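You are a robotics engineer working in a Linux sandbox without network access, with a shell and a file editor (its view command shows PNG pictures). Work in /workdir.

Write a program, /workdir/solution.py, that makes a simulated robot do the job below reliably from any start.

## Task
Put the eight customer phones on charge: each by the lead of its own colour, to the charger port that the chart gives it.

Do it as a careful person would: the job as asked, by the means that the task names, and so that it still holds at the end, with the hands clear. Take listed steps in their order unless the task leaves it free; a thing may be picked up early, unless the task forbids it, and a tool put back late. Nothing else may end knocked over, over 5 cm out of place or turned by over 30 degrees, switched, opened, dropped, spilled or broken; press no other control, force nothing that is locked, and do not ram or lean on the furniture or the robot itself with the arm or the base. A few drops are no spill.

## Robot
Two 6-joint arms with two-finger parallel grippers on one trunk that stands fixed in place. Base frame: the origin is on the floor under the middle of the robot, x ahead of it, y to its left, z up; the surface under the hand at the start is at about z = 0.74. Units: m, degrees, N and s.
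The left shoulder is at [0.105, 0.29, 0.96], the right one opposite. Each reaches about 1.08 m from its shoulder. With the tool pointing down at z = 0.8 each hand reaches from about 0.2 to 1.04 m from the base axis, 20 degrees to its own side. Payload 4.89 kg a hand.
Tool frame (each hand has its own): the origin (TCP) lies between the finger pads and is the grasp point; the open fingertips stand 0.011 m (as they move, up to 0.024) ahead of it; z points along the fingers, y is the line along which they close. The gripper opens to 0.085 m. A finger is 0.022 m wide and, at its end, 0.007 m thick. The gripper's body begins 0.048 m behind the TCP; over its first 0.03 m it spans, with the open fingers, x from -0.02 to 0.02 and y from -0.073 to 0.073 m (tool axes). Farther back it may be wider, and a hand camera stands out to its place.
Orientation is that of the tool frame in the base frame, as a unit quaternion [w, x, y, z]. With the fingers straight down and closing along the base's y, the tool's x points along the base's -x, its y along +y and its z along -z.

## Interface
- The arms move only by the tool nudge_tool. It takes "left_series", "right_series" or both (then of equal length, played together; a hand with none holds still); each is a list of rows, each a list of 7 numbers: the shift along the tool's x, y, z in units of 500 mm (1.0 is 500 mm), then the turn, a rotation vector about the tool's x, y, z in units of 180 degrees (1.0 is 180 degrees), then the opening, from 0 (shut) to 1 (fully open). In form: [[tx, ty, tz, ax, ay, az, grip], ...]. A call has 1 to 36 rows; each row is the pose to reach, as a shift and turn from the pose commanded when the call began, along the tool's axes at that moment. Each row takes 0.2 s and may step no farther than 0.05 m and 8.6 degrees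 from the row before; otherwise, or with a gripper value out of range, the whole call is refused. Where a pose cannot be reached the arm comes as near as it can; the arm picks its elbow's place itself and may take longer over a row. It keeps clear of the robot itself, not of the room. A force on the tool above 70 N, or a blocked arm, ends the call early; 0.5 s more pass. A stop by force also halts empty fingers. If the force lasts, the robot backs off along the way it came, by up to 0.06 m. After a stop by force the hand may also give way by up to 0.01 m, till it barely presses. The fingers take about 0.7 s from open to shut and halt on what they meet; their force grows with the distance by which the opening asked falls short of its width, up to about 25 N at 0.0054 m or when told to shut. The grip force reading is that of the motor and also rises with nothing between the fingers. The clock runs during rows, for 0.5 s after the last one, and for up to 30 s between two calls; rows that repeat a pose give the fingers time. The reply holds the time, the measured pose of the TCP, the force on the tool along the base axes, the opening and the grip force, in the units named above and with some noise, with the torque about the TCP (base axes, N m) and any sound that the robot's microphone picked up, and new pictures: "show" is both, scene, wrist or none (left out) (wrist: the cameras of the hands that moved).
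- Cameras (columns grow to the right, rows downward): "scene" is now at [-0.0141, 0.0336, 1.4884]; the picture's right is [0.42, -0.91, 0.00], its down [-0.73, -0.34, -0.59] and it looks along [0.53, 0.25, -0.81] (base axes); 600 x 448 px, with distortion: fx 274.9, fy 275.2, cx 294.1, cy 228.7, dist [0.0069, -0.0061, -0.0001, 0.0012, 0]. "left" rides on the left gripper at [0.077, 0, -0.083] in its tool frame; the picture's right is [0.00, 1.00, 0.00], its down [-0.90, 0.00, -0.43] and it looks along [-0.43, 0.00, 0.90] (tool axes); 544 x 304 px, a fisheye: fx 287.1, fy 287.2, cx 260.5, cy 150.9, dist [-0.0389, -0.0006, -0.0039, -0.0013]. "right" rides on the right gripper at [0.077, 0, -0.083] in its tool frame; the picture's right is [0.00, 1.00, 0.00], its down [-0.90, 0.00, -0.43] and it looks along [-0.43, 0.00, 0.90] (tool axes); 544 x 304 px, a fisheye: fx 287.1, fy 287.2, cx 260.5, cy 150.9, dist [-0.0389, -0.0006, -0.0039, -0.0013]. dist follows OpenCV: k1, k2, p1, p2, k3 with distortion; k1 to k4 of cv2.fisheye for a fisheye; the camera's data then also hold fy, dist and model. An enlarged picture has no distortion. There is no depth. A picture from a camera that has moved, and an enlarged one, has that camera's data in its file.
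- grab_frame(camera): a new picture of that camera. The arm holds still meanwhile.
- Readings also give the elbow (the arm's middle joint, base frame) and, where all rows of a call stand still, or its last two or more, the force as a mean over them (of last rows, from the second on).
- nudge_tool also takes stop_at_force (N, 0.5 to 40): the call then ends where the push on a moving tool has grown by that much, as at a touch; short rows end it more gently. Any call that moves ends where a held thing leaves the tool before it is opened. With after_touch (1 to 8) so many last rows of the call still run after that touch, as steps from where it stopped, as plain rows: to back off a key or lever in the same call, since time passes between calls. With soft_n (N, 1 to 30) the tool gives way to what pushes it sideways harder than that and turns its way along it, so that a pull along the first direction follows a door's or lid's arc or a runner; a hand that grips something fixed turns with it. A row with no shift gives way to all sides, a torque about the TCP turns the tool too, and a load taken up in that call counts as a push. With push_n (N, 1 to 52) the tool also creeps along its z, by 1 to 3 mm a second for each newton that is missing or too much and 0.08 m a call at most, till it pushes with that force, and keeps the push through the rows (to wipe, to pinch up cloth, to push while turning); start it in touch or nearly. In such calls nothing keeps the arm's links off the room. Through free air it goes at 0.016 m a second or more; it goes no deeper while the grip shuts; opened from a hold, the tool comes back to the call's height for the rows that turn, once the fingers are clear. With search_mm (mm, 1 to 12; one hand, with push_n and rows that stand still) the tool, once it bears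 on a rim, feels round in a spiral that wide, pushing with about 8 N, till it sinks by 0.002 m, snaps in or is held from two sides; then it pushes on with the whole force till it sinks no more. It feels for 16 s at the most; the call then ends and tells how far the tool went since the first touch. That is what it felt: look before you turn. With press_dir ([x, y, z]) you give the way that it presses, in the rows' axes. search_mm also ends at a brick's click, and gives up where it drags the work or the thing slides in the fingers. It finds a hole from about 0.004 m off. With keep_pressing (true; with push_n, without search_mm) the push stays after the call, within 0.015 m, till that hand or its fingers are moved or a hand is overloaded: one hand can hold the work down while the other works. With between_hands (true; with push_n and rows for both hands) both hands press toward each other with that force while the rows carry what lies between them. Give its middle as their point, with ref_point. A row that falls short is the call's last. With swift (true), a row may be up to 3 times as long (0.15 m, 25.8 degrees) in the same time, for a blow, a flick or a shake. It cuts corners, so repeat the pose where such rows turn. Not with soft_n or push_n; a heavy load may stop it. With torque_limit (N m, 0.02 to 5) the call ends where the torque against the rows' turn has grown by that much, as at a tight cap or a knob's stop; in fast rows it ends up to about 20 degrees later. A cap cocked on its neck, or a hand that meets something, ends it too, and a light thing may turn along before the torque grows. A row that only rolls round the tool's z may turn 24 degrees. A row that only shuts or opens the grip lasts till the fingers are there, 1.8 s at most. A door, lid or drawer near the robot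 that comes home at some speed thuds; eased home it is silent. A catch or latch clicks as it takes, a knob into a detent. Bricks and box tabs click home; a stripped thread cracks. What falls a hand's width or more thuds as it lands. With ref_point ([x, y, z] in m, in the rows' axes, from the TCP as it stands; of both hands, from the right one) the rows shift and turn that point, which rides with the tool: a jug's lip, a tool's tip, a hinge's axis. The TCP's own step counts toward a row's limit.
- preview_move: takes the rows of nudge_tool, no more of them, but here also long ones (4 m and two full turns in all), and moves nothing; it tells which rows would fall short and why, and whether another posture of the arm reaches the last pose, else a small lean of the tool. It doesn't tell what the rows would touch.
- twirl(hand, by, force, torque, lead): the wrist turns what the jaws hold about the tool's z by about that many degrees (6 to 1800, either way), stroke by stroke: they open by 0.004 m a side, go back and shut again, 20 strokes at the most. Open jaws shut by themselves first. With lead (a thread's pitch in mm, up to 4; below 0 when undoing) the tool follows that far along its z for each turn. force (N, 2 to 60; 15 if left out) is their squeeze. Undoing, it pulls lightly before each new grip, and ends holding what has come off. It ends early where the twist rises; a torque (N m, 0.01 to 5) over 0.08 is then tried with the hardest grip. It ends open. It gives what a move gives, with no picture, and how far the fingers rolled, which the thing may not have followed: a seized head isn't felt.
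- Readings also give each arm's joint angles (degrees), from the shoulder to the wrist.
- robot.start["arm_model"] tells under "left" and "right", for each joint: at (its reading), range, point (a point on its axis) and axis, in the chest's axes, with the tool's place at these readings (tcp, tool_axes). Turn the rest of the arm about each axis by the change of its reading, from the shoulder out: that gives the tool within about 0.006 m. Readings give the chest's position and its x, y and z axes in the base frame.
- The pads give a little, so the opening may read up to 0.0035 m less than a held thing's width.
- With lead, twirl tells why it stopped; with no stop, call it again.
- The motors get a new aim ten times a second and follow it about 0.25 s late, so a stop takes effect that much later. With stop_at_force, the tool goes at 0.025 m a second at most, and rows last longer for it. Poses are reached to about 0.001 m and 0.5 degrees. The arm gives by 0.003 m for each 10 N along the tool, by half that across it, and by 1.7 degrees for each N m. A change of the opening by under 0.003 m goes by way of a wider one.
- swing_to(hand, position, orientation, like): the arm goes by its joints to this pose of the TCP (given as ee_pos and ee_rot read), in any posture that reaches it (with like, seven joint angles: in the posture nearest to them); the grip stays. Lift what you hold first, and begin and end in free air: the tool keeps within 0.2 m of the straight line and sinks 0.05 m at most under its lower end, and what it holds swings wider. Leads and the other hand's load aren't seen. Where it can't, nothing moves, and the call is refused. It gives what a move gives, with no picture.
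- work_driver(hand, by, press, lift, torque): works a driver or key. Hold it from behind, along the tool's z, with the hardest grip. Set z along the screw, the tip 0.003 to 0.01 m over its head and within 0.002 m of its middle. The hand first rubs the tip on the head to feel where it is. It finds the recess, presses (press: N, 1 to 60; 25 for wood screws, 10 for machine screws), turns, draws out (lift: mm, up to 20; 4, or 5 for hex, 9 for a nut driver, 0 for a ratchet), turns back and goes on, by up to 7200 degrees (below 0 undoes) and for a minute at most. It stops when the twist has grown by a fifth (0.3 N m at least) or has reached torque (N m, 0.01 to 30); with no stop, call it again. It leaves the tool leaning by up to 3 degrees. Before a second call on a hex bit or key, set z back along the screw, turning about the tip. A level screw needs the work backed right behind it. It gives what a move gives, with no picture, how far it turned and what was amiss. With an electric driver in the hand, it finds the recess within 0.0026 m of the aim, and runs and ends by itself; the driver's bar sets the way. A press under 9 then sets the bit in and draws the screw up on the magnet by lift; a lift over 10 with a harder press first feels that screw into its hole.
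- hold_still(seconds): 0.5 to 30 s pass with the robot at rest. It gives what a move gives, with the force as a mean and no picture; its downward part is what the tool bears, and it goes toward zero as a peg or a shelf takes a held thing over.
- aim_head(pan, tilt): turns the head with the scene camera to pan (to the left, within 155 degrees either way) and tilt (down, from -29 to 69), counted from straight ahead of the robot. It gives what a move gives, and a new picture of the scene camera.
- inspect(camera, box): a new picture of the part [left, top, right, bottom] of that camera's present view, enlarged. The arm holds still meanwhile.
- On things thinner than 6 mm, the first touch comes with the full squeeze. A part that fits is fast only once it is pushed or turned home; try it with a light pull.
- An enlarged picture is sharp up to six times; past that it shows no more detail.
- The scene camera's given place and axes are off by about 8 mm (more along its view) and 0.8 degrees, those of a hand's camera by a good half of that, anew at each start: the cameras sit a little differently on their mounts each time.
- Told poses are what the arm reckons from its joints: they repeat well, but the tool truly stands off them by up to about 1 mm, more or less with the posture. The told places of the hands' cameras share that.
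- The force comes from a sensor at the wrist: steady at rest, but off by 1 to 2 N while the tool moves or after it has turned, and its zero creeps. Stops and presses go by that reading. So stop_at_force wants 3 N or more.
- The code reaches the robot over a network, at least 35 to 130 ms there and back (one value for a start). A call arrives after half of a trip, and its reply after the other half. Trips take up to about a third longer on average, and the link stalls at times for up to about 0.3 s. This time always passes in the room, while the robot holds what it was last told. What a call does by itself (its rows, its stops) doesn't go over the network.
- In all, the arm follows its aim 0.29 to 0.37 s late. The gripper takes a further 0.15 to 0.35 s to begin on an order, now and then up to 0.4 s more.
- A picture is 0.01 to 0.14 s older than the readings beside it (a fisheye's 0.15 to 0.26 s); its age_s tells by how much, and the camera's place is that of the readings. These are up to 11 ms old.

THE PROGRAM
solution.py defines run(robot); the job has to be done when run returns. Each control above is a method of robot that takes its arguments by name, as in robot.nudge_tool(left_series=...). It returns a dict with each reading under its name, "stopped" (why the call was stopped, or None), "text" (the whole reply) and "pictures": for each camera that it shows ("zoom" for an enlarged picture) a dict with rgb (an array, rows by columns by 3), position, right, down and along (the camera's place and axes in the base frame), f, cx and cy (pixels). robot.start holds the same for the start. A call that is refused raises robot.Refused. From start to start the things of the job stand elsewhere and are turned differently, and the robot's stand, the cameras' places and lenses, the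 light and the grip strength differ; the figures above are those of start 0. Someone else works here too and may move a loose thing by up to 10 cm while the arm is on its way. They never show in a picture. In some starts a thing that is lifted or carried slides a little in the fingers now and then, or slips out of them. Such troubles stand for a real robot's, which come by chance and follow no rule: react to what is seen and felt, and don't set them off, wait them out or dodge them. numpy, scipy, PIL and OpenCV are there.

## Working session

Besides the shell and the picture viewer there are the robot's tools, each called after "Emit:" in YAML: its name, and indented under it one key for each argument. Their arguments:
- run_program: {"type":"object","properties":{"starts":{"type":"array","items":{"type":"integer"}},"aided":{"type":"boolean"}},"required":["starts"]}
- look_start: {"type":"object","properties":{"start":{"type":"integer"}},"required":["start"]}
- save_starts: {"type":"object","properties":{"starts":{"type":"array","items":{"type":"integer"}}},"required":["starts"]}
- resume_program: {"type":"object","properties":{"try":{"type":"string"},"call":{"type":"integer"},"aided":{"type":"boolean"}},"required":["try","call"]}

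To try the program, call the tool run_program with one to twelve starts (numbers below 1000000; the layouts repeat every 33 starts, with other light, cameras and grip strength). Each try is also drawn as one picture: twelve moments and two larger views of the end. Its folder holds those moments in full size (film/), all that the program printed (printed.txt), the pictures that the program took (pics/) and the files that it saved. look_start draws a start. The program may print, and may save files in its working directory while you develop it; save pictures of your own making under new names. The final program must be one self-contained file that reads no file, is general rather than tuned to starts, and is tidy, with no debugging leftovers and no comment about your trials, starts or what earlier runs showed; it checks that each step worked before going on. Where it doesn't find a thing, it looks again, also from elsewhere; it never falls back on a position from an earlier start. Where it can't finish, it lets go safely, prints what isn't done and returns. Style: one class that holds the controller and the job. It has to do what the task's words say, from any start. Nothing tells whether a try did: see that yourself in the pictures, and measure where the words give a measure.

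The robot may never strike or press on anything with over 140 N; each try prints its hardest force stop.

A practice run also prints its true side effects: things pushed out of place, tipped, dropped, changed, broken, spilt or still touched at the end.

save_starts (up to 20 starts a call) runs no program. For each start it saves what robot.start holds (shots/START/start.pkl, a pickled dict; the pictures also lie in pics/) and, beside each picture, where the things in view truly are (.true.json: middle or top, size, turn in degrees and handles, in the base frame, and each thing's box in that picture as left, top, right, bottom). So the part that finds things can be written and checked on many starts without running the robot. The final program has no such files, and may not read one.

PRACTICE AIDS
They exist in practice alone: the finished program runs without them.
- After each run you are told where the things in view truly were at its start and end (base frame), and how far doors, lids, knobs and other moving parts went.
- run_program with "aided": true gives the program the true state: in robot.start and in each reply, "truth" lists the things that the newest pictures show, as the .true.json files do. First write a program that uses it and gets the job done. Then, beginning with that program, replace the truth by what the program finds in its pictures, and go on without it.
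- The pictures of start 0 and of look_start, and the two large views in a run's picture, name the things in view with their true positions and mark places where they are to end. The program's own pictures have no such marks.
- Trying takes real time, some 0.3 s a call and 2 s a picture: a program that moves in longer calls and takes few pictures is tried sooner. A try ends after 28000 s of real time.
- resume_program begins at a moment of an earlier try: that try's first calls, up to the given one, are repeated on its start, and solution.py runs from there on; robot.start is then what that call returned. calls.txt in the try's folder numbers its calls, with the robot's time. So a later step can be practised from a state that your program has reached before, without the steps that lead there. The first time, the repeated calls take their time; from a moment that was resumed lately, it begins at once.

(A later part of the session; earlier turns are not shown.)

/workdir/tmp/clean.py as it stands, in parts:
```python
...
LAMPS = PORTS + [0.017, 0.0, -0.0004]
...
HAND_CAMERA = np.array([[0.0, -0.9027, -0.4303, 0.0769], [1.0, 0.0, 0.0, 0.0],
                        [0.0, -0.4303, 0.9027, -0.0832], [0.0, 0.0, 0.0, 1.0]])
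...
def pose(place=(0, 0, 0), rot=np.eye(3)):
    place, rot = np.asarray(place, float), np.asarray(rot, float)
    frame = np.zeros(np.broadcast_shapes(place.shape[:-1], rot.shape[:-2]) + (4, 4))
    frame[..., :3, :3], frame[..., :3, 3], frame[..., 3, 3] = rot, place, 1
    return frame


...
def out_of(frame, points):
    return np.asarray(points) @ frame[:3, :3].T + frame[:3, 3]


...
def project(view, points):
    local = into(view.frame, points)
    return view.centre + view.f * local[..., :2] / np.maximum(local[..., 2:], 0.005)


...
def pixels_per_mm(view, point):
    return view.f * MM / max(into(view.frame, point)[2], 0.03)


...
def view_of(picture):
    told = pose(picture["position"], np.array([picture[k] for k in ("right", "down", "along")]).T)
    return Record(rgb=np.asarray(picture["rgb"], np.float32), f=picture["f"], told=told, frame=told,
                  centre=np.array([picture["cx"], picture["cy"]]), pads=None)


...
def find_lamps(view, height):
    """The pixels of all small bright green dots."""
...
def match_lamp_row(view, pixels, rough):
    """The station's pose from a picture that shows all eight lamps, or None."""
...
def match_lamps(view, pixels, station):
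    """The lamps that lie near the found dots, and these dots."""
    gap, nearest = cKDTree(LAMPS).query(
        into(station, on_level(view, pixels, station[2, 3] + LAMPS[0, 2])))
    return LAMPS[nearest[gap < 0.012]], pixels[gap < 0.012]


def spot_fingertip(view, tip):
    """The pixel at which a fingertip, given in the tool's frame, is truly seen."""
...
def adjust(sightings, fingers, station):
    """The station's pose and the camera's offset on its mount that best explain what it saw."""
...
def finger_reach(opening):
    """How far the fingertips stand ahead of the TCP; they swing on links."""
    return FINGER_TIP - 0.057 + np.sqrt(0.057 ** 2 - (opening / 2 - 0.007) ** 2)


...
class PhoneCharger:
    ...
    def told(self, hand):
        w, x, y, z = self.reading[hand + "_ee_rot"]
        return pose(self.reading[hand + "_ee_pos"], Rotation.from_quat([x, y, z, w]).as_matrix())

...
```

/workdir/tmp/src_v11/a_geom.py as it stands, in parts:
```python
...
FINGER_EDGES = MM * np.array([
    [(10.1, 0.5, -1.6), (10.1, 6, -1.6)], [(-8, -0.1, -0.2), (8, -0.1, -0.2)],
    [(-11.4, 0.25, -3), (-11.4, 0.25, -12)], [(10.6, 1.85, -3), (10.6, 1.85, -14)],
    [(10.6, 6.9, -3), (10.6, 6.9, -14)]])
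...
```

Emit:
run_program:
  starts: [330,331,332,333,335,337,339,340,341,342,343,344]

```text
start 330: the program ran to its end; ended at 862 s after 424 calls; force stops 0; side effects: none; picture: runs/024_start330/film.png
truly, at the start (base frame, m): red lead middle [0.725, 0.514, 0.743]; red charger plug middle [0.746, 0.415, 0.745], turned 23.0 degrees; red phone plug middle [0.781, 0.431, 0.744], turned 79.0 degrees; blue lead middle [0.771, 0.449, 0.745]; blue charger plug middle [0.736, 0.356, 0.744], turned -10.0 degrees; blue phone plug middle [0.774, 0.35, 0.744], turned 58.0 degrees; yellow lead middle [0.659, 0.485, 0.743]; yellow charger plug middle [0.588, 0.413, 0.744], turned -34.0 degrees; yellow phone plug middle [0.619, 0.39, 0.745], turned -33.0 degrees; green lead middle [0.327, 0.477, 0.742]; green charger plug middle [0.364, 0.383, 0.744], turned 33.0 degrees; green phone plug middle [0.396, 0.404, 0.744], turned 126.0 degrees; white lead middle [0.385, -0.08, 0.742]; white charger plug middle [0.36, 0.018, 0.744], turned 3.0 degrees; white phone plug middle [0.398, 0.02, 0.744], turned 85.0 degrees; orange lead middle [0.51, -0.064, 0.742]
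truly, at the end (base frame, m): red lead middle [0.627, 0.293, 0.866]; red charger plug middle [0.528, 0.28, 0.814], turned -91.0 degrees; red phone plug middle [0.638, 0.323, 0.893], turned -92.0 degrees; blue lead middle [0.564, 0.291, 0.867]; blue charger plug middle [0.528, 0.309, 0.814], turned -90.0 degrees; blue phone plug middle [0.638, 0.289, 0.897], turned 93.0 degrees; yellow lead middle [0.558, 0.261, 0.864]; yellow charger plug middle [0.528, 0.219, 0.814], turned -89.0 degrees; yellow phone plug middle [0.638, 0.255, 0.873], turned 36.0 degrees; green lead middle [0.565, 0.22, 0.859]; green charger plug middle [0.528, 0.249, 0.814], turned -89.0 degrees; green phone plug middle [0.638, 0.221, 0.893], turned 92.0 degrees; white lead middle [0.575, 0.15, 0.867]; white charger plug middle [0.529, 0.128, 0.814], turned 89.0 degrees; white phone plug middle [0.638, 0.187, 0.897], turned -90.0 degrees; orange lead middle [0.603, 0.195, 0.895]
All eight phones are on charge.

start 331: the program ran to its end; ended at 1173 s after 591 calls; force stops 0; side effects: none; picture: runs/024_start331/film.png
truly, at the start (base frame, m): red lead middle [0.861, 0.413, 0.742]; blue lead middle [0.814, 0.543, 0.742]; blue charger plug middle [0.775, 0.45, 0.744], turned -12.0 degrees; blue phone plug middle [0.812, 0.442, 0.744], turned 141.0 degrees; yellow lead middle [0.66, 0.552, 0.742]; yellow charger plug middle [0.683, 0.453, 0.744], turned 24.0 degrees; yellow phone plug middle [0.718, 0.467, 0.745], turned -18.0 degrees; green lead middle [0.531, 0.452, 0.742]; green charger plug middle [0.554, 0.353, 0.744], turned 24.0 degrees; green phone plug middle [0.588, 0.369, 0.744], turned 117.0 degrees; white lead middle [0.522, 0.094, 0.742]; white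 charger plug middle [0.557, 0.188, 0.744], turned -31.0 degrees; white phone plug middle [0.589, 0.168, 0.744], turned 50.0 degrees; orange lead middle [0.658, -0.074, 0.742]; orange charger plug middle [0.64, 0.025, 0.744], turned -1.0 degrees; orange phone plug middle [0.678, 0.026, 0.745], turned -19.0 degrees
truly, at the end (base frame, m): red lead middle [0.736, 0.358, 0.86]; red charger plug middle [0.678, 0.329, 0.814], turned -88.0 degrees; red phone plug middle [0.788, 0.373, 0.893], turned 90.0 degrees; blue lead middle [0.726, 0.348, 0.873]; blue charger plug middle [0.678, 0.359, 0.814], turned -88.0 degrees; blue phone plug middle [0.789, 0.338, 0.898], turned -91.0 degrees; yellow lead middle [0.774, 0.279, 0.877]; yellow charger plug middle [0.678, 0.269, 0.814], turned -88.0 degrees; yellow phone plug middle [0.788, 0.305, 0.873], turned 35.0 degrees; green lead middle [0.724, 0.277, 0.872]; green charger plug middle [0.678, 0.299, 0.813], turned -91.0 degrees; green phone plug middle [0.789, 0.271, 0.893], turned -88.0 degrees; white lead middle [0.732, 0.249, 0.895]; white charger plug middle [0.678, 0.179, 0.814], turned 90.0 degrees; white phone plug middle [0.788, 0.237, 0.897], turned -89.0 degrees; orange lead middle [0.736, 0.188, 0.873]
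The red lead: the arm did not arrive (stopped in row 1 (left hand): the held thing left the tool; the commanded pose is now the measured one).
The red lead: the fingers did not get down beside it.
The red lead: the fingers did not get down beside it.
The yellow lead: the fingers did not get down beside it.
The yellow lead: the fingers did not get down beside it.
The yellow lead: the fingers did not get down beside it.
The yellow lead: the fingers did not get down beside it.
All eight phones are on charge.

start 332: the program ran to its end; ended at 781 s after 412 calls; force stops 0; side effects: none; picture: runs/024_start332/film.png
truly, at the start (base frame, m): red lead middle [0.862, 0.517, 0.744]; red charger plug middle [0.856, 0.417, 0.745], turned 7.0 degrees; red phone plug middle [0.894, 0.422, 0.744], turned 33.0 degrees; blue lead middle [0.813, 0.479, 0.742]; blue charger plug middle [0.747, 0.402, 0.744], turned -30.0 degrees; blue phone plug middle [0.78, 0.384, 0.744], turned 74.0 degrees; yellow lead middle [0.632, 0.483, 0.742]; yellow charger plug middle [0.622, 0.382, 0.744], turned 6.0 degrees; yellow phone plug middle [0.66, 0.384, 0.745], turned -37.0 degrees; green lead middle [0.479, 0.368, 0.742]; green charger plug middle [0.444, 0.273, 0.744], turned -9.0 degrees; green phone plug middle [0.482, 0.267, 0.744], turned 84.0 degrees; white lead middle [0.483, 0.023, 0.742]; white charger plug middle [0.512, 0.12, 0.744], turned -28.0 degrees; white phone plug middle [0.546, 0.102, 0.744], turned 54.0 degrees; orange lead middle [0.658, -0.081, 0.742]
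truly, at the end (base frame, m): red lead middle [0.714, 0.324, 0.887]; red charger plug middle [0.629, 0.279, 0.814], turned -90.0 degrees; red phone plug middle [0.738, 0.323, 0.893], turned 93.0 degrees; blue lead middle [0.676, 0.305, 0.874]; blue charger plug middle [0.628, 0.309, 0.814], turned -90.0 degrees; blue phone plug middle [0.738, 0.289, 0.897], turned 89.0 degrees; yellow lead middle [0.716, 0.238, 0.855]; yellow charger plug middle [0.628, 0.219, 0.814], turned -90.0 degrees; yellow phone plug middle [0.738, 0.255, 0.873], turned -23.0 degrees; green lead middle [0.674, 0.238, 0.877]; green charger plug middle [0.628, 0.249, 0.814], turned -89.0 degrees; green phone plug middle [0.738, 0.221, 0.893], turned 91.0 degrees; white lead middle [0.675, 0.15, 0.866]; white charger plug middle [0.629, 0.128, 0.814], turned 88.0 degrees; white phone plug middle [0.738, 0.187, 0.897], turned -92.0 degrees; orange lead middle [0.688, 0.14, 0.871]
All eight phones are on charge.

start 333: the program ran to its end; ended at 1720 s after 869 calls; force stops 0; side effects: none; picture: runs/024_start333/film.png
truly, at the start (base frame, m): red lead middle [0.889, 0.466, 0.743]; red charger plug middle [0.861, 0.369, 0.744], turned -5.0 degrees; red phone plug middle [0.899, 0.365, 0.744], turned 130.0 degrees; blue lead middle [0.858, 0.509, 0.743]; blue charger plug middle [0.784, 0.438, 0.744], turned -37.0 degrees; blue phone plug middle [0.814, 0.421, 0.745], turned -127.0 degrees; yellow lead middle [0.767, 0.494, 0.742]; yellow charger plug middle [0.694, 0.424, 0.744], turned -36.0 degrees; yellow phone plug middle [0.724, 0.401, 0.745], turned -128.0 degrees; green lead middle [0.577, 0.373, 0.742]; green charger plug middle [0.545, 0.277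, 0.744], turned -7.0 degrees; green phone plug middle [0.583, 0.272, 0.744], turned 86.0 degrees; white lead middle [0.587, -0.078, 0.742]; white charger plug middle [0.518, -0.005, 0.744], turned 32.0 degrees; white phone plug middle [0.55, 0.015, 0.744], turned 114.0 degrees; orange lead middle [0.763, -0.057, 0.742]
truly, at the end (base frame, m): red lead middle [0.717, 0.287, 0.912]; red charger plug middle [0.678, 0.279, 0.813], turned 88.0 degrees; red phone plug middle [0.787, 0.323, 0.893], turned 92.0 degrees; blue lead middle [0.734, 0.287, 0.864]; blue charger plug middle [0.678, 0.309, 0.814], turned 91.0 degrees; blue phone plug middle [0.788, 0.289, 0.897], turned -90.0 degrees; yellow lead middle [0.737, 0.278, 0.862]; yellow charger plug middle [0.678, 0.219, 0.814], turned -91.0 degrees; yellow phone plug middle [0.788, 0.255, 0.873], turned -17.0 degrees; green lead middle [0.717, 0.265, 0.882]; green charger plug middle [0.678, 0.249, 0.814], turned -91.0 degrees; green phone plug middle [0.788, 0.221, 0.893], turned 90.0 degrees; white lead middle [0.727, 0.154, 0.868]; white charger plug middle [0.679, 0.129, 0.814], turned 90.0 degrees; white phone plug middle [0.788, 0.187, 0.897], turned -91.0 degrees; orange lead middle [0.719, 0.148, 0.866]
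The red lead: it slipped out of the fingers.
The red lead has come out of the charger.
The red lead: its plug did not come out of the phone.
The red lead: its plug did not come out of the phone.
The red lead: its plug did not come out of the phone.
All eight phones are on charge.

start 335: the program ran to its end; ended at 799 s after 401 calls; force stops 0; side effects: none; picture: runs/024_start335/film.png
truly, at the start (base frame, m): red lead middle [0.738, 0.623, 0.744]; red charger plug middle [0.748, 0.521, 0.744], turned 16.0 degrees; red phone plug middle [0.783, 0.535, 0.744], turned 22.0 degrees; blue lead middle [0.689, 0.626, 0.742]; blue charger plug middle [0.648, 0.534, 0.744], turned -14.0 degrees; blue phone plug middle [0.683, 0.525, 0.744], turned 66.0 degrees; yellow lead middle [0.591, 0.589, 0.742]; yellow charger plug middle [0.568, 0.491, 0.744], turned -2.0 degrees; yellow phone plug middle [0.606, 0.488, 0.745], turned -45.0 degrees; green lead middle [0.373, 0.573, 0.742]; green charger plug middle [0.397, 0.475, 0.744], turned 25.0 degrees; green phone plug middle [0.432, 0.491, 0.744], turned 118.0 degrees; white lead middle [0.483, 0.069, 0.742]; white charger plug middle [0.443, 0.162, 0.744], turned 12.0 degrees; white phone plug middle [0.48, 0.17, 0.744], turned 94.0 degrees; orange lead middle [0.585, -0.024, 0.742]
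truly, at the end (base frame, m): red lead middle [0.601, 0.434, 0.863]; red charger plug middle [0.529, 0.38, 0.814], turned -90.0 degrees; red phone plug middle [0.638, 0.423, 0.893], turned 92.0 degrees; blue lead middle [0.594, 0.438, 0.878]; blue charger plug middle [0.528, 0.409, 0.814], turned -90.0 degrees; blue phone plug middle [0.638, 0.389, 0.897], turned 92.0 degrees; yellow lead middle [0.597, 0.369, 0.878]; yellow charger plug middle [0.529, 0.319, 0.814], turned -90.0 degrees; yellow phone plug middle [0.638, 0.354, 0.873], turned -18.0 degrees; green lead middle [0.547, 0.335, 0.891]; green charger plug middle [0.528, 0.349, 0.814], turned -89.0 degrees; green phone plug middle [0.638, 0.321, 0.893], turned 92.0 degrees; white lead middle [0.576, 0.25, 0.868]; white charger plug middle [0.528, 0.229, 0.814], turned 89.0 degrees; white phone plug middle [0.639, 0.287, 0.897], turned -92.0 degrees; orange lead middle [0.579, 0.238, 0.862]
All eight phones are on charge.

start 337: the program ran to its end; ended at 1095 s after 555 calls; force stops 0; side effects: none; picture: runs/024_start337/film.png
truly, at the start (base frame, m): red lead middle [0.931, 0.501, 0.742]; red charger plug middle [0.867, 0.426, 0.744], turned -35.0 degrees; blue lead middle [0.78, 0.582, 0.742]; blue charger plug middle [0.789, 0.482, 0.744], turned 16.0 degrees; blue phone plug middle [0.826, 0.492, 0.744], turned 104.0 degrees; yellow lead middle [0.579, 0.526, 0.742]; yellow charger plug middle [0.545, 0.431, 0.744], turned -9.0 degrees; yellow phone plug middle [0.582, 0.424, 0.745], turned -51.0 degrees; green lead middle [0.447, 0.461, 0.742]; green charger plug middle [0.463, 0.362, 0.744], turned 20.0 degrees; green phone plug middle [0.498, 0.375, 0.744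], turned 113.0 degrees; white lead middle [0.556, 0.071, 0.742]; white charger plug middle [0.54, 0.171, 0.744], turned -1.0 degrees; white phone plug middle [0.578, 0.17, 0.744], turned 80.0 degrees; orange lead middle [0.654, -0.028, 0.742]; orange charger plug middle [0.656, 0.073, 0.744], turned -12.0 degrees
truly, at the end (base frame, m): red lead middle [0.704, 0.427, 0.852]; red charger plug middle [0.629, 0.38, 0.814], turned -91.0 degrees; red phone plug middle [0.738, 0.423, 0.893], turned 93.0 degrees; blue lead middle [0.689, 0.414, 0.88]; blue charger plug middle [0.627, 0.409, 0.814], turned -90.0 degrees; blue phone plug middle [0.738, 0.389, 0.897], turned -92.0 degrees; yellow lead middle [0.689, 0.373, 0.866]; yellow charger plug middle [0.628, 0.319, 0.814], turned -89.0 degrees; yellow phone plug middle [0.738, 0.355, 0.873], turned 42.0 degrees; green lead middle [0.648, 0.321, 0.869]; green charger plug middle [0.628, 0.349, 0.814], turned 92.0 degrees; green phone plug middle [0.739, 0.321, 0.893], turned 91.0 degrees; white lead middle [0.705, 0.257, 0.875]; white charger plug middle [0.628, 0.229, 0.814], turned 90.0 degrees; white phone plug middle [0.739, 0.287, 0.897], turned -93.0 degrees; orange lead middle [0.664, 0.283, 0.878]
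The green lead: it slipped out of the fingers.
The green lead: it slipped out of the fingers.
The green lead: the fingers did not get down beside it.
The green lead: it has shifted in the fingers.
The pink lead: it has shifted in the fingers.
The pink lead: it has shifted in the fingers.
All eight phones are on charge.

start 339: the program ran to its end; ended at 890 s after 436 calls; force stops 0; side effects: none; picture: runs/024_start339/film.png
truly, at the start (base frame, m): red lead middle [0.766, 0.581, 0.742]; red charger plug middle [0.781, 0.484, 0.744], turned 20.0 degrees; red phone plug middle [0.806, 0.487, 0.744], turned 110.0 degrees; blue lead middle [0.693, 0.535, 0.742]; blue charger plug middle [0.687, 0.436, 0.744], turned 5.0 degrees; blue phone plug middle [0.722, 0.437, 0.744], turned 133.0 degrees; yellow lead middle [0.613, 0.583, 0.742]; yellow charger plug middle [0.586, 0.485, 0.744], turned 5.0 degrees; yellow phone plug middle [0.624, 0.487, 0.745], turned -169.0 degrees; green lead middle [0.442, 0.526, 0.742]; green charger plug middle [0.406, 0.432, 0.744], turned -10.0 degrees; green phone plug middle [0.443, 0.426, 0.744], turned 83.0 degrees; white lead middle [0.433, 0.101, 0.742]; white charger plug middle [0.474, 0.193, 0.744], turned -35.0 degrees; white phone plug middle [0.505, 0.171, 0.744], turned 47.0 degrees; orange lead middle [0.556, -0.012, 0.742]
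truly, at the end (base frame, m): red lead middle [0.669, 0.366, 0.872]; red charger plug middle [0.578, 0.33, 0.814], turned -90.0 degrees; red phone plug middle [0.688, 0.373, 0.893], turned 91.0 degrees; blue lead middle [0.613, 0.339, 0.866]; blue charger plug middle [0.578, 0.359, 0.814], turned -89.0 degrees; blue phone plug middle [0.688, 0.339, 0.898], turned 87.0 degrees; yellow lead middle [0.623, 0.298, 0.863]; yellow charger plug middle [0.578, 0.269, 0.814], turned -88.0 degrees; yellow phone plug middle [0.688, 0.305, 0.873], turned 129.0 degrees; green lead middle [0.604, 0.279, 0.884]; green charger plug middle [0.578, 0.299, 0.814], turned -90.0 degrees; green phone plug middle [0.688, 0.271, 0.893], turned 91.0 degrees; white lead middle [0.641, 0.19, 0.872]; white charger plug middle [0.579, 0.178, 0.814], turned 90.0 degrees; white phone plug middle [0.688, 0.236, 0.897], turned -90.0 degrees; orange lead middle [0.66, 0.224, 0.856]
The green lead: it slipped out of the fingers.
All eight phones are on charge.

start 340: the program ran to its end; ended at 366 s after 291 calls; force stops 0; side effects: none; picture: runs/024_start340/film.png
truly, at the start (base frame, m): red lead middle [0.795, 0.527, 0.742]; red charger plug middle [0.779, 0.427, 0.744], turned 2.0 degrees; red phone plug middle [0.817, 0.429, 0.744], turned 94.0 degrees; blue lead middle [0.652, 0.572, 0.742]; blue charger plug middle [0.632, 0.473, 0.744], turned -1.0 degrees; blue phone plug middle [0.67, 0.473, 0.744], turned 87.0 degrees; yellow lead middle [0.502, 0.581, 0.742]; yellow charger plug middle [0.511, 0.48, 0.744], turned 16.0 degrees; yellow phone plug middle [0.547, 0.489, 0.745], turned -26.0 degrees; green lead middle [0.431, 0.45, 0.742]; green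 charger plug middle [0.36, 0.379, 0.744], turned -34.0 degrees; green phone plug middle [0.391, 0.358, 0.744], turned 59.0 degrees; white lead middle [0.469, 0.039, 0.742]; white charger plug middle [0.425, 0.13, 0.744], turned 15.0 degrees; white phone plug middle [0.462, 0.139, 0.744], turned 96.0 degrees; orange lead middle [0.588, 0.001, 0.742]
truly, at the end (base frame, m): red lead middle [0.795, 0.527, 0.742]; red charger plug middle [0.779, 0.427, 0.744], turned 2.0 degrees; red phone plug middle [0.817, 0.429, 0.744], turned 94.0 degrees; blue lead middle [0.652, 0.572, 0.742]; blue charger plug middle [0.632, 0.473, 0.744], turned -1.0 degrees; blue phone plug middle [0.67, 0.473, 0.744], turned 87.0 degrees; yellow lead middle [0.502, 0.581, 0.742]; yellow charger plug middle [0.511, 0.48, 0.744], turned 16.0 degrees; yellow phone plug middle [0.547, 0.489, 0.745], turned -26.0 degrees; green lead middle [0.431, 0.45, 0.742]; green charger plug middle [0.36, 0.379, 0.744], turned -34.0 degrees; green phone plug middle [0.391, 0.358, 0.744], turned 59.0 degrees; white lead middle [0.469, 0.039, 0.742]; white charger plug middle [0.425, 0.13, 0.744], turned 15.0 degrees; white phone plug middle [0.462, 0.139, 0.744], turned 96.0 degrees; orange lead middle [0.588, 0.001, 0.742]
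Trouble: the charger's lamps were not made out.
Trouble: the charger's lamps were not made out.
Trouble: the charger's lamps were not made out.
Trouble: the charger's lamps were not made out.
Trouble: the charger's lamps were not made out.
Trouble: the charger's lamps were not made out.
Not done: the red lead to the charger, the red lead to the phone, the blue lead to the charger, the blue lead to the phone, the yellow lead to the charger, the yellow lead to the phone, the green lead to the charger, the green lead to the phone, the white lead to the charger, the white lead to the phone, the orange lead to the charger, the orange lead to the phone, the purple lead to the charger, the purple lead to the phone, the pink lead to the charger, the pink lead to the phone

start 341: the program ran to its end; ended at 952 s after 478 calls; force stops 0; side effects: none; picture: runs/024_start341/film.png
truly, at the start (base frame, m): red lead middle [0.817, 0.384, 0.742]; blue lead middle [0.733, 0.521, 0.742]; blue charger plug middle [0.699, 0.426, 0.744], turned -9.0 degrees; blue phone plug middle [0.736, 0.42, 0.744], turned 79.0 degrees; yellow lead middle [0.638, 0.482, 0.742]; yellow charger plug middle [0.604, 0.387, 0.744], turned -9.0 degrees; yellow phone plug middle [0.641, 0.38, 0.745], turned -51.0 degrees; green lead middle [0.545, 0.542, 0.742]; green charger plug middle [0.541, 0.446, 0.744], turned 19.0 degrees; green phone plug middle [0.577, 0.459, 0.744], turned 169.0 degrees; white lead middle [0.466, -0.066, 0.742]; white charger plug middle [0.512, 0.023, 0.744], turned -38.0 degrees; white phone plug middle [0.542, -0.001, 0.744], turned 43.0 degrees; orange lead middle [0.657, -0.086, 0.742]; orange charger plug middle [0.633, 0.012, 0.744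], turned 3.0 degrees; orange phone plug middle [0.671, 0.015, 0.745], turned -15.0 degrees
truly, at the end (base frame, m): red lead middle [0.65, 0.329, 0.866]; red charger plug middle [0.579, 0.279, 0.814], turned -90.0 degrees; red phone plug middle [0.688, 0.323, 0.893], turned 93.0 degrees; blue lead middle [0.641, 0.336, 0.882]; blue charger plug middle [0.578, 0.309, 0.813], turned -90.0 degrees; blue phone plug middle [0.688, 0.289, 0.897], turned 92.0 degrees; yellow lead middle [0.646, 0.278, 0.881]; yellow charger plug middle [0.579, 0.219, 0.814], turned -90.0 degrees; yellow phone plug middle [0.688, 0.255, 0.873], turned 49.0 degrees; green lead middle [0.609, 0.243, 0.866]; green charger plug middle [0.578, 0.249, 0.814], turned -90.0 degrees; green phone plug middle [0.689, 0.221, 0.893], turned 89.0 degrees; white lead middle [0.632, 0.143, 0.874]; white charger plug middle [0.578, 0.128, 0.814], turned 90.0 degrees; white phone plug middle [0.688, 0.187, 0.897], turned -90.0 degrees; orange lead middle [0.625, 0.147, 0.863]
All eight phones are on charge.

start 342: the program ran to its end; ended at 850 s after 433 calls; force stops 0; side effects: none; picture: runs/024_start342/film.png
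truly, at the start (base frame, m): red lead middle [0.862, 0.569, 0.742]; blue lead middle [0.782, 0.666, 0.742]; blue charger plug middle [0.73, 0.579, 0.744], turned -20.0 degrees; blue phone plug middle [0.766, 0.566, 0.744], turned 68.0 degrees; yellow lead middle [0.67, 0.68, 0.742]; yellow charger plug middle [0.639, 0.585, 0.744], turned -10.0 degrees; yellow phone plug middle [0.677, 0.577, 0.745], turned -94.0 degrees; green lead middle [0.485, 0.546, 0.742]; green charger plug middle [0.521, 0.451, 0.744], turned 32.0 degrees; green phone plug middle [0.553, 0.471, 0.744], turned 125.0 degrees; white lead middle [0.535, 0.109, 0.742]; white charger plug middle [0.517, 0.208, 0.744], turned -1.0 degrees; white phone plug middle [0.555, 0.207, 0.744], turned 81.0 degrees; orange lead middle [0.672, 0.076, 0.742]; orange charger plug middle [0.664, 0.176, 0.744], turned -7.0 degrees; orange phone plug middle [0.702, 0.173, 0.745], turned -25.0 degrees
truly, at the end (base frame, m): red lead middle [0.695, 0.482, 0.868]; red charger plug middle [0.628, 0.429, 0.814], turned -90.0 degrees; red phone plug middle [0.738, 0.473, 0.893], turned 92.0 degrees; blue lead middle [0.655, 0.431, 0.883]; blue charger plug middle [0.628, 0.459, 0.814], turned -90.0 degrees; blue phone plug middle [0.738, 0.439, 0.897], turned 93.0 degrees; yellow lead middle [0.663, 0.412, 0.872]; yellow charger plug middle [0.628, 0.369, 0.814], turned -91.0 degrees; yellow phone plug middle [0.738, 0.405, 0.873], turned -43.0 degrees; green lead middle [0.652, 0.378, 0.872]; green charger plug middle [0.628, 0.399, 0.813], turned -89.0 degrees; green phone plug middle [0.738, 0.371, 0.893], turned 92.0 degrees; white lead middle [0.673, 0.299, 0.866]; white charger plug middle [0.628, 0.279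, 0.814], turned 89.0 degrees; white phone plug middle [0.738, 0.337, 0.897], turned -93.0 degrees; orange lead middle [0.667, 0.299, 0.861]
The red lead: it has shifted in the fingers.
All eight phones are on charge.

start 343: the program ran to its end; ended at 842 s after 437 calls; force stops 0; side effects: none; picture: runs/024_start343/film.png
truly, at the start (base frame, m): red lead middle [0.761, 0.561, 0.742]; red charger plug middle [0.785, 0.463, 0.744], turned 25.0 degrees; red phone plug middle [0.819, 0.479, 0.744], turned 116.0 degrees; blue lead middle [0.703, 0.531, 0.742]; blue charger plug middle [0.703, 0.43, 0.744], turned 11.0 degrees; blue phone plug middle [0.74, 0.437, 0.744], turned 99.0 degrees; yellow lead middle [0.593, 0.522, 0.742]; yellow charger plug middle [0.621, 0.424, 0.744], turned 26.0 degrees; yellow phone plug middle [0.655, 0.44, 0.745], turned -16.0 degrees; green lead middle [0.503, 0.555, 0.742]; green charger plug middle [0.44, 0.476, 0.744], turned -28.0 degrees; green phone plug middle [0.474, 0.458, 0.744], turned 65.0 degrees; white lead middle [0.544, -0.006, 0.743]; white charger plug middle [0.477, 0.068, 0.744], turned 31.0 degrees; white phone plug middle [0.509, 0.089, 0.744], turned -163.0 degrees; orange lead middle [0.576, -0.089, 0.742]
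truly, at the end (base frame, m): red lead middle [0.675, 0.363, 0.872]; red charger plug middle [0.578, 0.331, 0.814], turned -90.0 degrees; red phone plug middle [0.688, 0.373, 0.893], turned 93.0 degrees; blue lead middle [0.606, 0.353, 0.881]; blue charger plug middle [0.579, 0.359, 0.814], turned -90.0 degrees; blue phone plug middle [0.688, 0.339, 0.897], turned 92.0 degrees; yellow lead middle [0.635, 0.322, 0.868]; yellow charger plug middle [0.578, 0.269, 0.814], turned -90.0 degrees; yellow phone plug middle [0.688, 0.305, 0.873], turned -11.0 degrees; green lead middle [0.61, 0.276, 0.866]; green charger plug middle [0.578, 0.299, 0.814], turned -90.0 degrees; green phone plug middle [0.688, 0.271, 0.893], turned 92.0 degrees; white lead middle [0.627, 0.203, 0.866]; white charger plug middle [0.578, 0.178, 0.814], turned 90.0 degrees; white phone plug middle [0.689, 0.237, 0.897], turned -91.0 degrees; orange lead middle [0.646, 0.233, 0.897]
All eight phones are on charge.

start 344: the program ran to its end; ended at 1009 s after 520 calls; force stops 0; side effects: none; picture: runs/024_start344/film.png
truly, at the start (base frame, m): red lead middle [0.804, 0.453, 0.742]; red charger plug middle [0.752, 0.367, 0.744], turned -20.0 degrees; red phone plug middle [0.787, 0.354, 0.744], turned 71.0 degrees; blue lead middle [0.626, 0.468, 0.742]; blue charger plug middle [0.636, 0.367, 0.744], turned 16.0 degrees; blue phone plug middle [0.672, 0.378, 0.744], turned 104.0 degrees; yellow lead middle [0.513, 0.484, 0.742]; yellow charger plug middle [0.556, 0.392, 0.744], turned 36.0 degrees; yellow phone plug middle [0.587, 0.414, 0.745], turned -6.0 degrees; green lead middle [0.396, 0.513, 0.742]; green charger plug middle [0.44, 0.422, 0.744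], turned 37.0 degrees; green phone plug middle [0.47, 0.445, 0.744], turned 130.0 degrees; white lead middle [0.397, -0.006, 0.742]; white charger plug middle [0.41, 0.094, 0.744], turned -18.0 degrees; white phone plug middle [0.446, 0.082, 0.744], turned 63.0 degrees; orange lead middle [0.584, -0.121, 0.742]
truly, at the end (base frame, m): red lead middle [0.628, 0.3, 0.878]; red charger plug middle [0.528, 0.28, 0.814], turned -90.0 degrees; red phone plug middle [0.638, 0.323, 0.893], turned 92.0 degrees; blue lead middle [0.628, 0.306, 0.895]; blue charger plug middle [0.528, 0.309, 0.813], turned -89.0 degrees; blue phone plug middle [0.639, 0.288, 0.898], turned -91.0 degrees; yellow lead middle [0.623, 0.242, 0.878]; yellow charger plug middle [0.529, 0.219, 0.814], turned -90.0 degrees; yellow phone plug middle [0.638, 0.255, 0.873], turned 92.0 degrees; green lead middle [0.554, 0.263, 0.9]; green charger plug middle [0.529, 0.249, 0.814], turned -90.0 degrees; green phone plug middle [0.637, 0.221, 0.894], turned 92.0 degrees; white lead middle [0.572, 0.149, 0.864]; white charger plug middle [0.528, 0.129, 0.814], turned 91.0 degrees; white phone plug middle [0.637, 0.187, 0.897], turned -93.0 degrees; orange lead middle [0.599, 0.141, 0.871]
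The pink lead: no free way for the arm.
The pink lead: its plug did not go into the socket.
All eight phones are on charge.
```

```bash
cd /workdir; ls runs/024_start340 runs/024_start340/film; ls runs/024_start340/pics | head -80 | tr '\n' ' '; head -60 runs/024_start340/calls.txt | cut -c1-150
```

```text
runs/024_start340:
calls.txt
film
film.png
pics
printed.txt
solution.py

runs/024_start340/film:
00_0s.png
01_24s.png
02_46s.png
03_65s.png
04_84s.png
05_106s.png
06_139s.png
07_168s.png
08_204s.png
09_247s.png
10_313s.png
11_366s.png
000_left.json 000_left.png 000_right.json 000_right.png 000_scene.json 000_scene.png 004_zoom.json 004_zoom.png 005_zoom.json 005_zoom.png 008_zoom.json 008_zoom.png 010_zoom.json 010_zoom.png 012_zoom.json 012_zoom.png 013_zoom.json 013_zoom.png 014_zoom.json 014_zoom.png 017_zoom.json 017_zoom.png 018_zoom.json 018_zoom.png 019_zoom.json 019_zoom.png 021_zoom.json 021_zoom.png 022_zoom.json 022_zoom.png 023_zoom.json 023_zoom.png 028_zoom.json 028_zoom.png 031_zoom.json 031_zoom.png 033_zoom.json 033_zoom.png 036_zoom.json 036_zoom.png 038_zoom.json 038_zoom.png 039_zoom.json 039_zoom.png 040_zoom.json 040_zoom.png 043_zoom.json 043_zoom.png 044_zoom.json 044_zoom.png 045_zoom.json 045_zoom.png 047_zoom.json 047_zoom.png 048_zoom.json 048_zoom.png 049_zoom.json 049_zoom.png 052_zoom.json 052_zoom.png 053_zoom.json 053_zoom.png 054_zoom.json 054_zoom.png 056_zoom.json 056_zoom.png 057_zoom.json 057_zoom.png 058_zoom.json 058_zoom.png 063_zoom.json 063_zoom.png 064_zoom.json 064_zoom.png 066_zoom.json 066_zoom.png 069_zoom.json 069_zoom.png 071_zoom.json 071_zoom.png 1 5.5 s nudge_tool
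2 8.5 s nudge_tool
3 8.6 s inspect
4 8.8 s inspect
5 13.4 s nudge_tool
6 13.5 s inspect
7 15.8 s nudge_tool
8 15.9 s inspect
9 17.9 s nudge_tool
10 18.0 s inspect
11 18.2 s inspect
12 18.4 s inspect
13 23.5 s nudge_tool
14 23.6 s inspect
15 23.8 s inspect
16 24.0 s inspect
17 28.1 s nudge_tool
18 28.2 s inspect
19 28.4 s inspect
20 28.6 s inspect
21 34.0 s nudge_tool
22 37.2 s nudge_tool
23 37.3 s inspect
24 40.4 s nudge_tool
25 40.5 s inspect
26 43.3 s nudge_tool
27 43.4 s inspect
28 45.8 s nudge_tool
29 46.0 s inspect
30 48.4 s nudge_tool
31 48.5 s inspect
32 48.6 s inspect
33 48.9 s inspect
34 51.0 s nudge_tool
35 51.1 s inspect
36 51.2 s inspect
37 51.5 s inspect
38 55.2 s nudge_tool
39 55.3 s inspect
40 55.4 s inspect
41 55.6 s inspect
42 59.4 s nudge_tool
43 59.5 s inspect
44 59.6 s inspect
45 59.8 s inspect
46 63.0 s nudge_tool
47 63.1 s inspect
48 63.2 s inspect
49 63.4 s inspect
50 65.4 s nudge_tool
51 71.0 s nudge_tool
52 71.1 s inspect
53 71.2 s inspect
54 75.7 s nudge_tool
55 75.8 s inspect
56 78.2 s nudge_tool
57 78.3 s inspect
58 80.2 s nudge_tool
59 80.3 s inspect
60 80.4 s inspect
```

```bash
cd /workdir; cat > tmp/pm.py <<'EOF'
# montage of plain pics: pm.py cols size RUN:n,n ...
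import sys,cv2,glob,numpy as np
cols,size=int(sys.argv[1]),int(sys.argv[2]); ims=[]
for a in sys.argv[3:]:
    r,ns=a.split(':')
    for n in ns.split(','):
        f=glob.glob('/workdir/runs/%s/pics/%03d_*.png'%(r,int(n)))[0]; im=cv2.resize(cv2.imread(f),(size,size),interpolation=cv2.INTER_AREA)
        cv2.putText(im,r[-3:]+':'+n,(2,14),0,0.5,(0,255,255),1); ims.append(im)
while len(ims)%cols: ims.append(0*ims[0])
cv2.imwrite('/workdir/tmp/a.png',np.vstack([np.hstack(ims[i:i+cols]) for i in range(0,len(ims),cols)]))
EOF
python tmp/pm.py 4 330 024_start340:028,031,033,036,038,039,040,043,047,052,056,057
```

```text
(no output)
```

View /workdir/tmp/a.png

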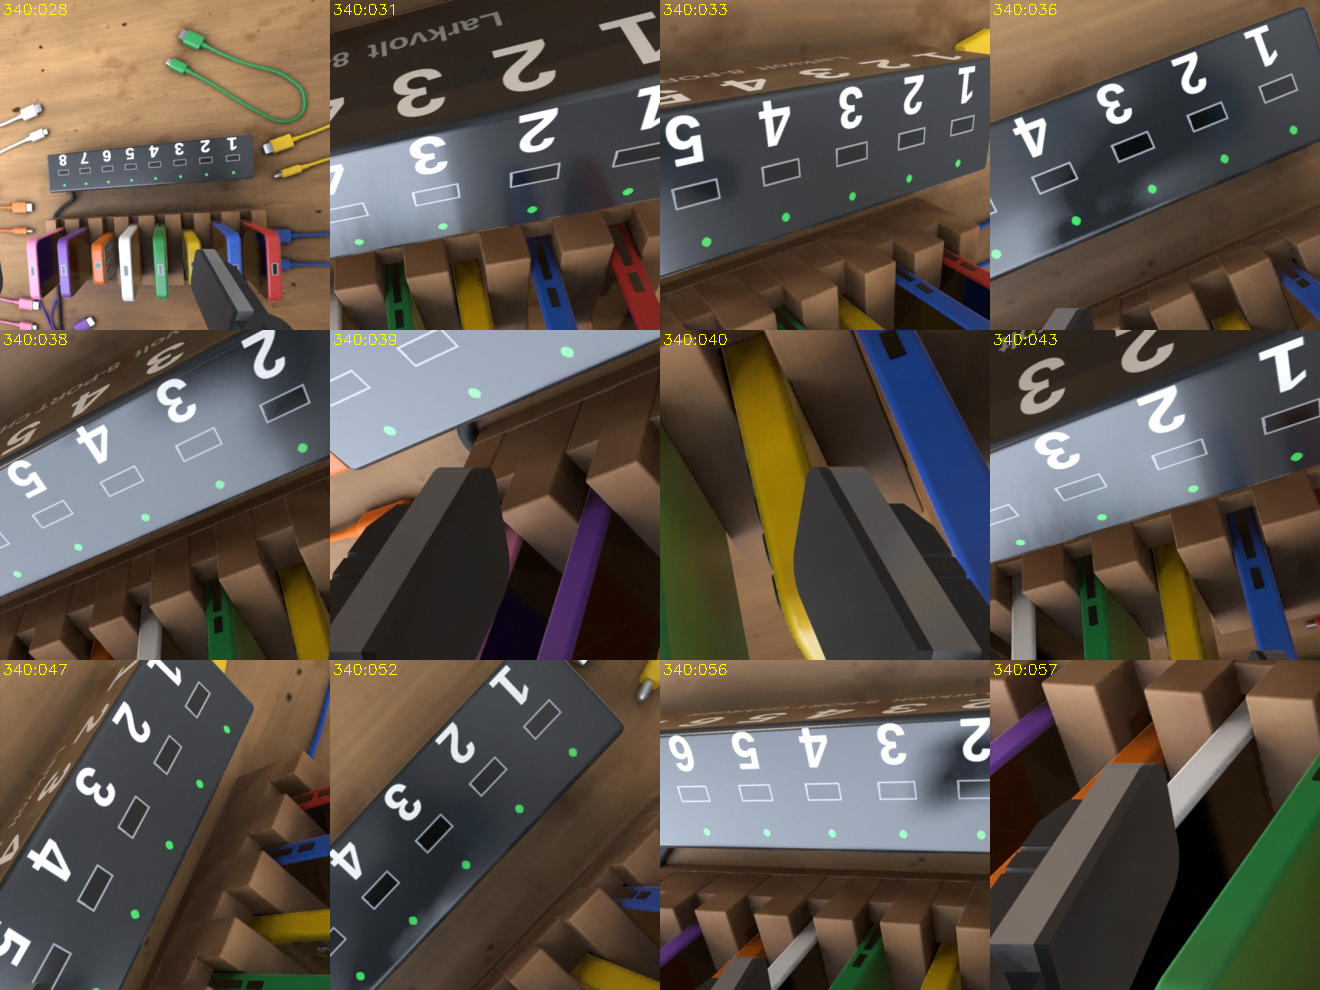

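```bash
cd /workdir; cat runs/024_start340/pics/028_zoom.json; cat runs/024_start340/pics/000_left.json; cat start0/pics/000_left.json; cat > tmp/c1.py <<'EOF'
import json,glob,sys
exec(open('/workdir/tmp/clean.py').read())
np.set_printoptions(suppress=True,linewidth=200,precision=2)
def load(r,n):
    f='/workdir/runs/%s/pics/%03d_zoom'%(r,n); j=json.load(open(f+'.json')); j['rgb']=cv2.imread(f+'.png')[...,::-1]
    return view_of(j)
def D(G): return '(%.1f %.1f %.1f | %.2f %.2f %.2f)' % (*G[:3, 3] * 1000, *np.degrees(Rotation.from_matrix(G[:3, :3]).as_rotvec()))
if __name__=='__main__':
  r='024_start340'
  for ns,fs in (([8,10,12,17,21],{12:(13,14),17:(18,19),21:(22,23)}),([28,31,33,36,38,43,47,52,56],{38:(39,40),43:(44,45),47:(48,49),52:(53,54),56:(57,58)})):
    station=pose([0.528,0.255,0.74]); mount=np.eye(4); S=[];F=[]
    for n in ns:
        v=load(r,n); v.frame=v.told@mount
        px=find_lamps(v,station[2,3]+LAMPS[0,2])
        st=station if S else match_lamp_row(v,px,station)
        if st is None: print(n,'no row',len(px)); continue
        m=match_lamps(v,px,st); print(n,len(px),len(m[0]))
        if len(m[0])<2: continue
        S.append((v,*m))
        for side,k in zip((-1,1),fs.get(n,())):
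            tip=np.array([0,side*0.0426,finger_reach(0.0852)]); w=load(r,k); w.frame=HAND_CAMERA@mount; F.append((w,tip,spot_fingertip(w,tip)))
        station,mount,miss=adjust(S,F if len(S)>4 else [],st); print('  ',D(station),D(mount),'%.3f'%miss)
    for v,l,p in S:
        v.frame=v.told@mount; print(((project(v,out_of(station,l))-p)/pixels_per_mm(v,out_of(station,l).mean(0))).ravel())
EOF
python tmp/c1.py
```

```text
{"position": [0.555, 0.3248, 1.1557], "right": [0.0671, 0.9735, -0.2187], "down": [0.9965, -0.0543, 0.0644], "along": [0.0508, -0.2222, -0.9737], "f": 478.3, "cx": 160.4, "cy": 336.4, "age_s": 0.224}{"position": [0.3515, 0.4684, 1.12], "right": [0.0009, 1.0, 0.001], "down": [0.903, -0.0013, 0.4296], "along": [0.4296, 0.0006, -0.903], "f": 287.1, "cx": 260.5, "cy": 150.9, "fy": 287.2, "dist": [-0.0389, -0.0006, -0.0039, -0.0013], "model": "fisheye", "age_s": 0.203}{"position": [0.3204, 0.3953, 1.1839], "right": [-0.0021, 1.0, 0.0003], "down": [0.903, 0.0018, 0.4297], "along": [0.4297, 0.0012, -0.903], "f": 287.1, "cx": 260.5, "cy": 150.9, "fy": 287.2, "dist": [-0.0389, -0.0006, -0.0039, -0.0013], "model": "fisheye", "age_s": 0.163}8 11 8
   (528.2 304.2 744.2 | 0.00 0.00 -0.02) (-0.0 -0.0 0.0 | -0.00 -0.02 -0.01) 0.010
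10 6 6
   (529.4 303.6 742.3 | 0.00 0.00 -0.06) (-0.2 0.2 2.0 | -0.04 -0.07 0.02) 0.010
12 4 4
   (528.0 304.1 741.8 | 0.00 0.00 0.00) (0.4 -1.2 1.9 | -0.03 -0.10 -0.05) 0.012
17 4 4
   (527.8 303.8 741.2 | 0.00 0.00 0.01) (-0.2 -1.8 2.4 | -0.07 -0.05 -0.05) 0.026
21 6 6
   (527.9 304.0 741.2 | 0.00 0.00 -0.18) (-0.3 -1.6 2.8 | -0.02 -0.06 0.14) 0.074
[ 0.04  0.05  0.01  0.03  0.01 -0.    0.   -0.02 -0.02 -0.01 -0.04  0.02 -0.07  0.02 -0.06  0.04]
[-0.07 -0.18  0.02 -0.18  0.07 -0.15  0.09 -0.14  0.1  -0.13  0.12 -0.1 ]
[-0.1   0.05 -0.01  0.08  0.05  0.09  0.08  0.1 ]
[-0.05 -0.15 -0.03 -0.14 -0.03 -0.17 -0.   -0.14]
[ 0.02  0.09  0.01  0.09 -0.03  0.11 -0.08  0.12 -0.15  0.13 -0.27  0.15]
28 15 8
   (529.1 299.0 724.2 | 0.00 0.00 0.13) (-0.0 0.0 0.0 | -0.02 -0.39 -0.02) 0.021
31 4 0
33 5 0
36 4 4
   (534.2 301.2 735.2 | 0.00 0.00 0.11) (-0.8 7.3 -10.7 | 0.22 -0.26 -0.06) 0.028
38 5 5
   (528.0 304.1 740.8 | 0.00 0.00 -0.17) (2.1 2.9 -17.2 | 0.49 -0.54 0.14) 0.016
43 4 4
   (528.1 303.9 740.8 | 0.00 0.00 -0.16) (2.0 3.0 -17.1 | 0.50 -0.55 0.14) 0.018
47 4 4
   (529.6 303.3 739.8 | 0.00 0.00 -0.08) (1.2 2.0 -11.4 | 0.17 -0.36 0.07) 0.459
52 5 5
   (529.4 303.4 739.8 | 0.00 0.00 -0.08) (1.2 1.9 -11.3 | 0.20 -0.34 0.04) 0.472
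56 5 5
   (529.5 303.4 739.2 | 0.00 0.00 -0.03) (1.1 1.9 -11.2 | 0.16 -0.34 0.01) 0.459
[ 1.46  0.11  1.06  0.1   0.69  0.06  0.32  0.06 -0.03  0.03 -0.36  0.03 -0.72 -0.07 -1.05 -0.01]
[-0.24  0.12 -0.75  0.35 -1.3   0.62 -1.96  0.89]
[ 1.79 -0.7   1.04 -0.44  0.41 -0.21 -0.11 -0.04 -0.56  0.11]
[ 2.11 -1.32  1.19 -1.05  0.45 -0.85 -0.13 -0.68]
[-0.26 -0.84 -0.46 -0.37 -0.71  0.2  -1.    0.89]
[ 1.22 -0.65  0.8  -0.21  0.4   0.23  0.01  0.67 -0.42  1.06]
[-1.96  0.06 -1.5   0.09 -0.97  0.16 -0.38  0.23  0.29  0.3 ]
```

```bash
cd /workdir; cat >> tmp/c1.py <<'EOF'
  m0=adjust(S,[],station)[1]; print('lamps only',D(m0),adjust(S,[],station)[2]); ims=[]
  for w,tip,px in F:
    im=np.ascontiguousarray(w.rgb[...,::-1].astype(np.uint8))
    w.frame=HAND_CAMERA@m0; p=project(w,tip); print(tip*1000,(px-p)/pixels_per_mm(w,tip))
    for a,b in project(w,tip+FINGER_EDGES*[1,np.sign(tip[1]),1]): cv2.line(im,tuple(a.astype(int).tolist()),tuple(b.astype(int).tolist()),(0,255,0),1)
    cv2.circle(im,tuple(px.astype(int).tolist()),4,(0,0,255),-1); ims.append(cv2.resize(im,(330,330),interpolation=cv2.INTER_AREA))
  cv2.imwrite('/workdir/tmp/a.png',np.vstack([np.hstack(ims[0:8:2]),np.hstack(ims[1:8:2])]))
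EOF
python tmp/c1.py | tail -11
```

```text
lamps only (1.3 2.7 -17.1 | 0.47 -0.50 0.07) 0.050082993812850043
[  0.   -42.6   10.72] [-2.33  1.64]
[ 0.   42.6  10.72] [1.58 1.56]
[  0.   -42.6   10.72] [-2.43  0.89]
[ 0.   42.6  10.72] [1.6  1.09]
[  0.   -42.6   10.72] [-2.17  1.4 ]
[ 0.   42.6  10.72] [2.   0.31]
[  0.   -42.6   10.72] [-2.34  1.28]
[ 0.   42.6  10.72] [1.84 1.35]
[  0.   -42.6   10.72] [-2.37  1.28]
[ 0.   42.6  10.72] [1.77 1.27]
```

View /workdir/tmp/a.png

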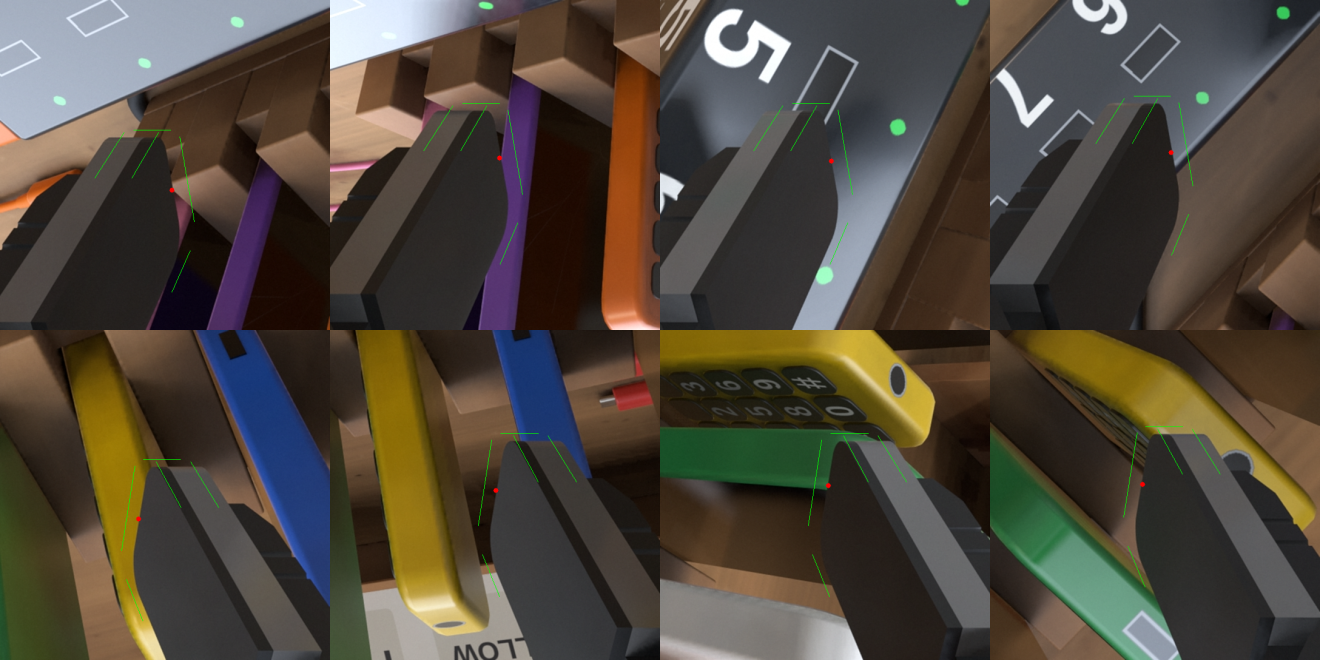

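Emit:
save_starts:
  starts: [340]

```text
shots/340: start.pkl, pics/000_scene.true.json, pics/000_right.true.json, pics/000_left.true.json
```

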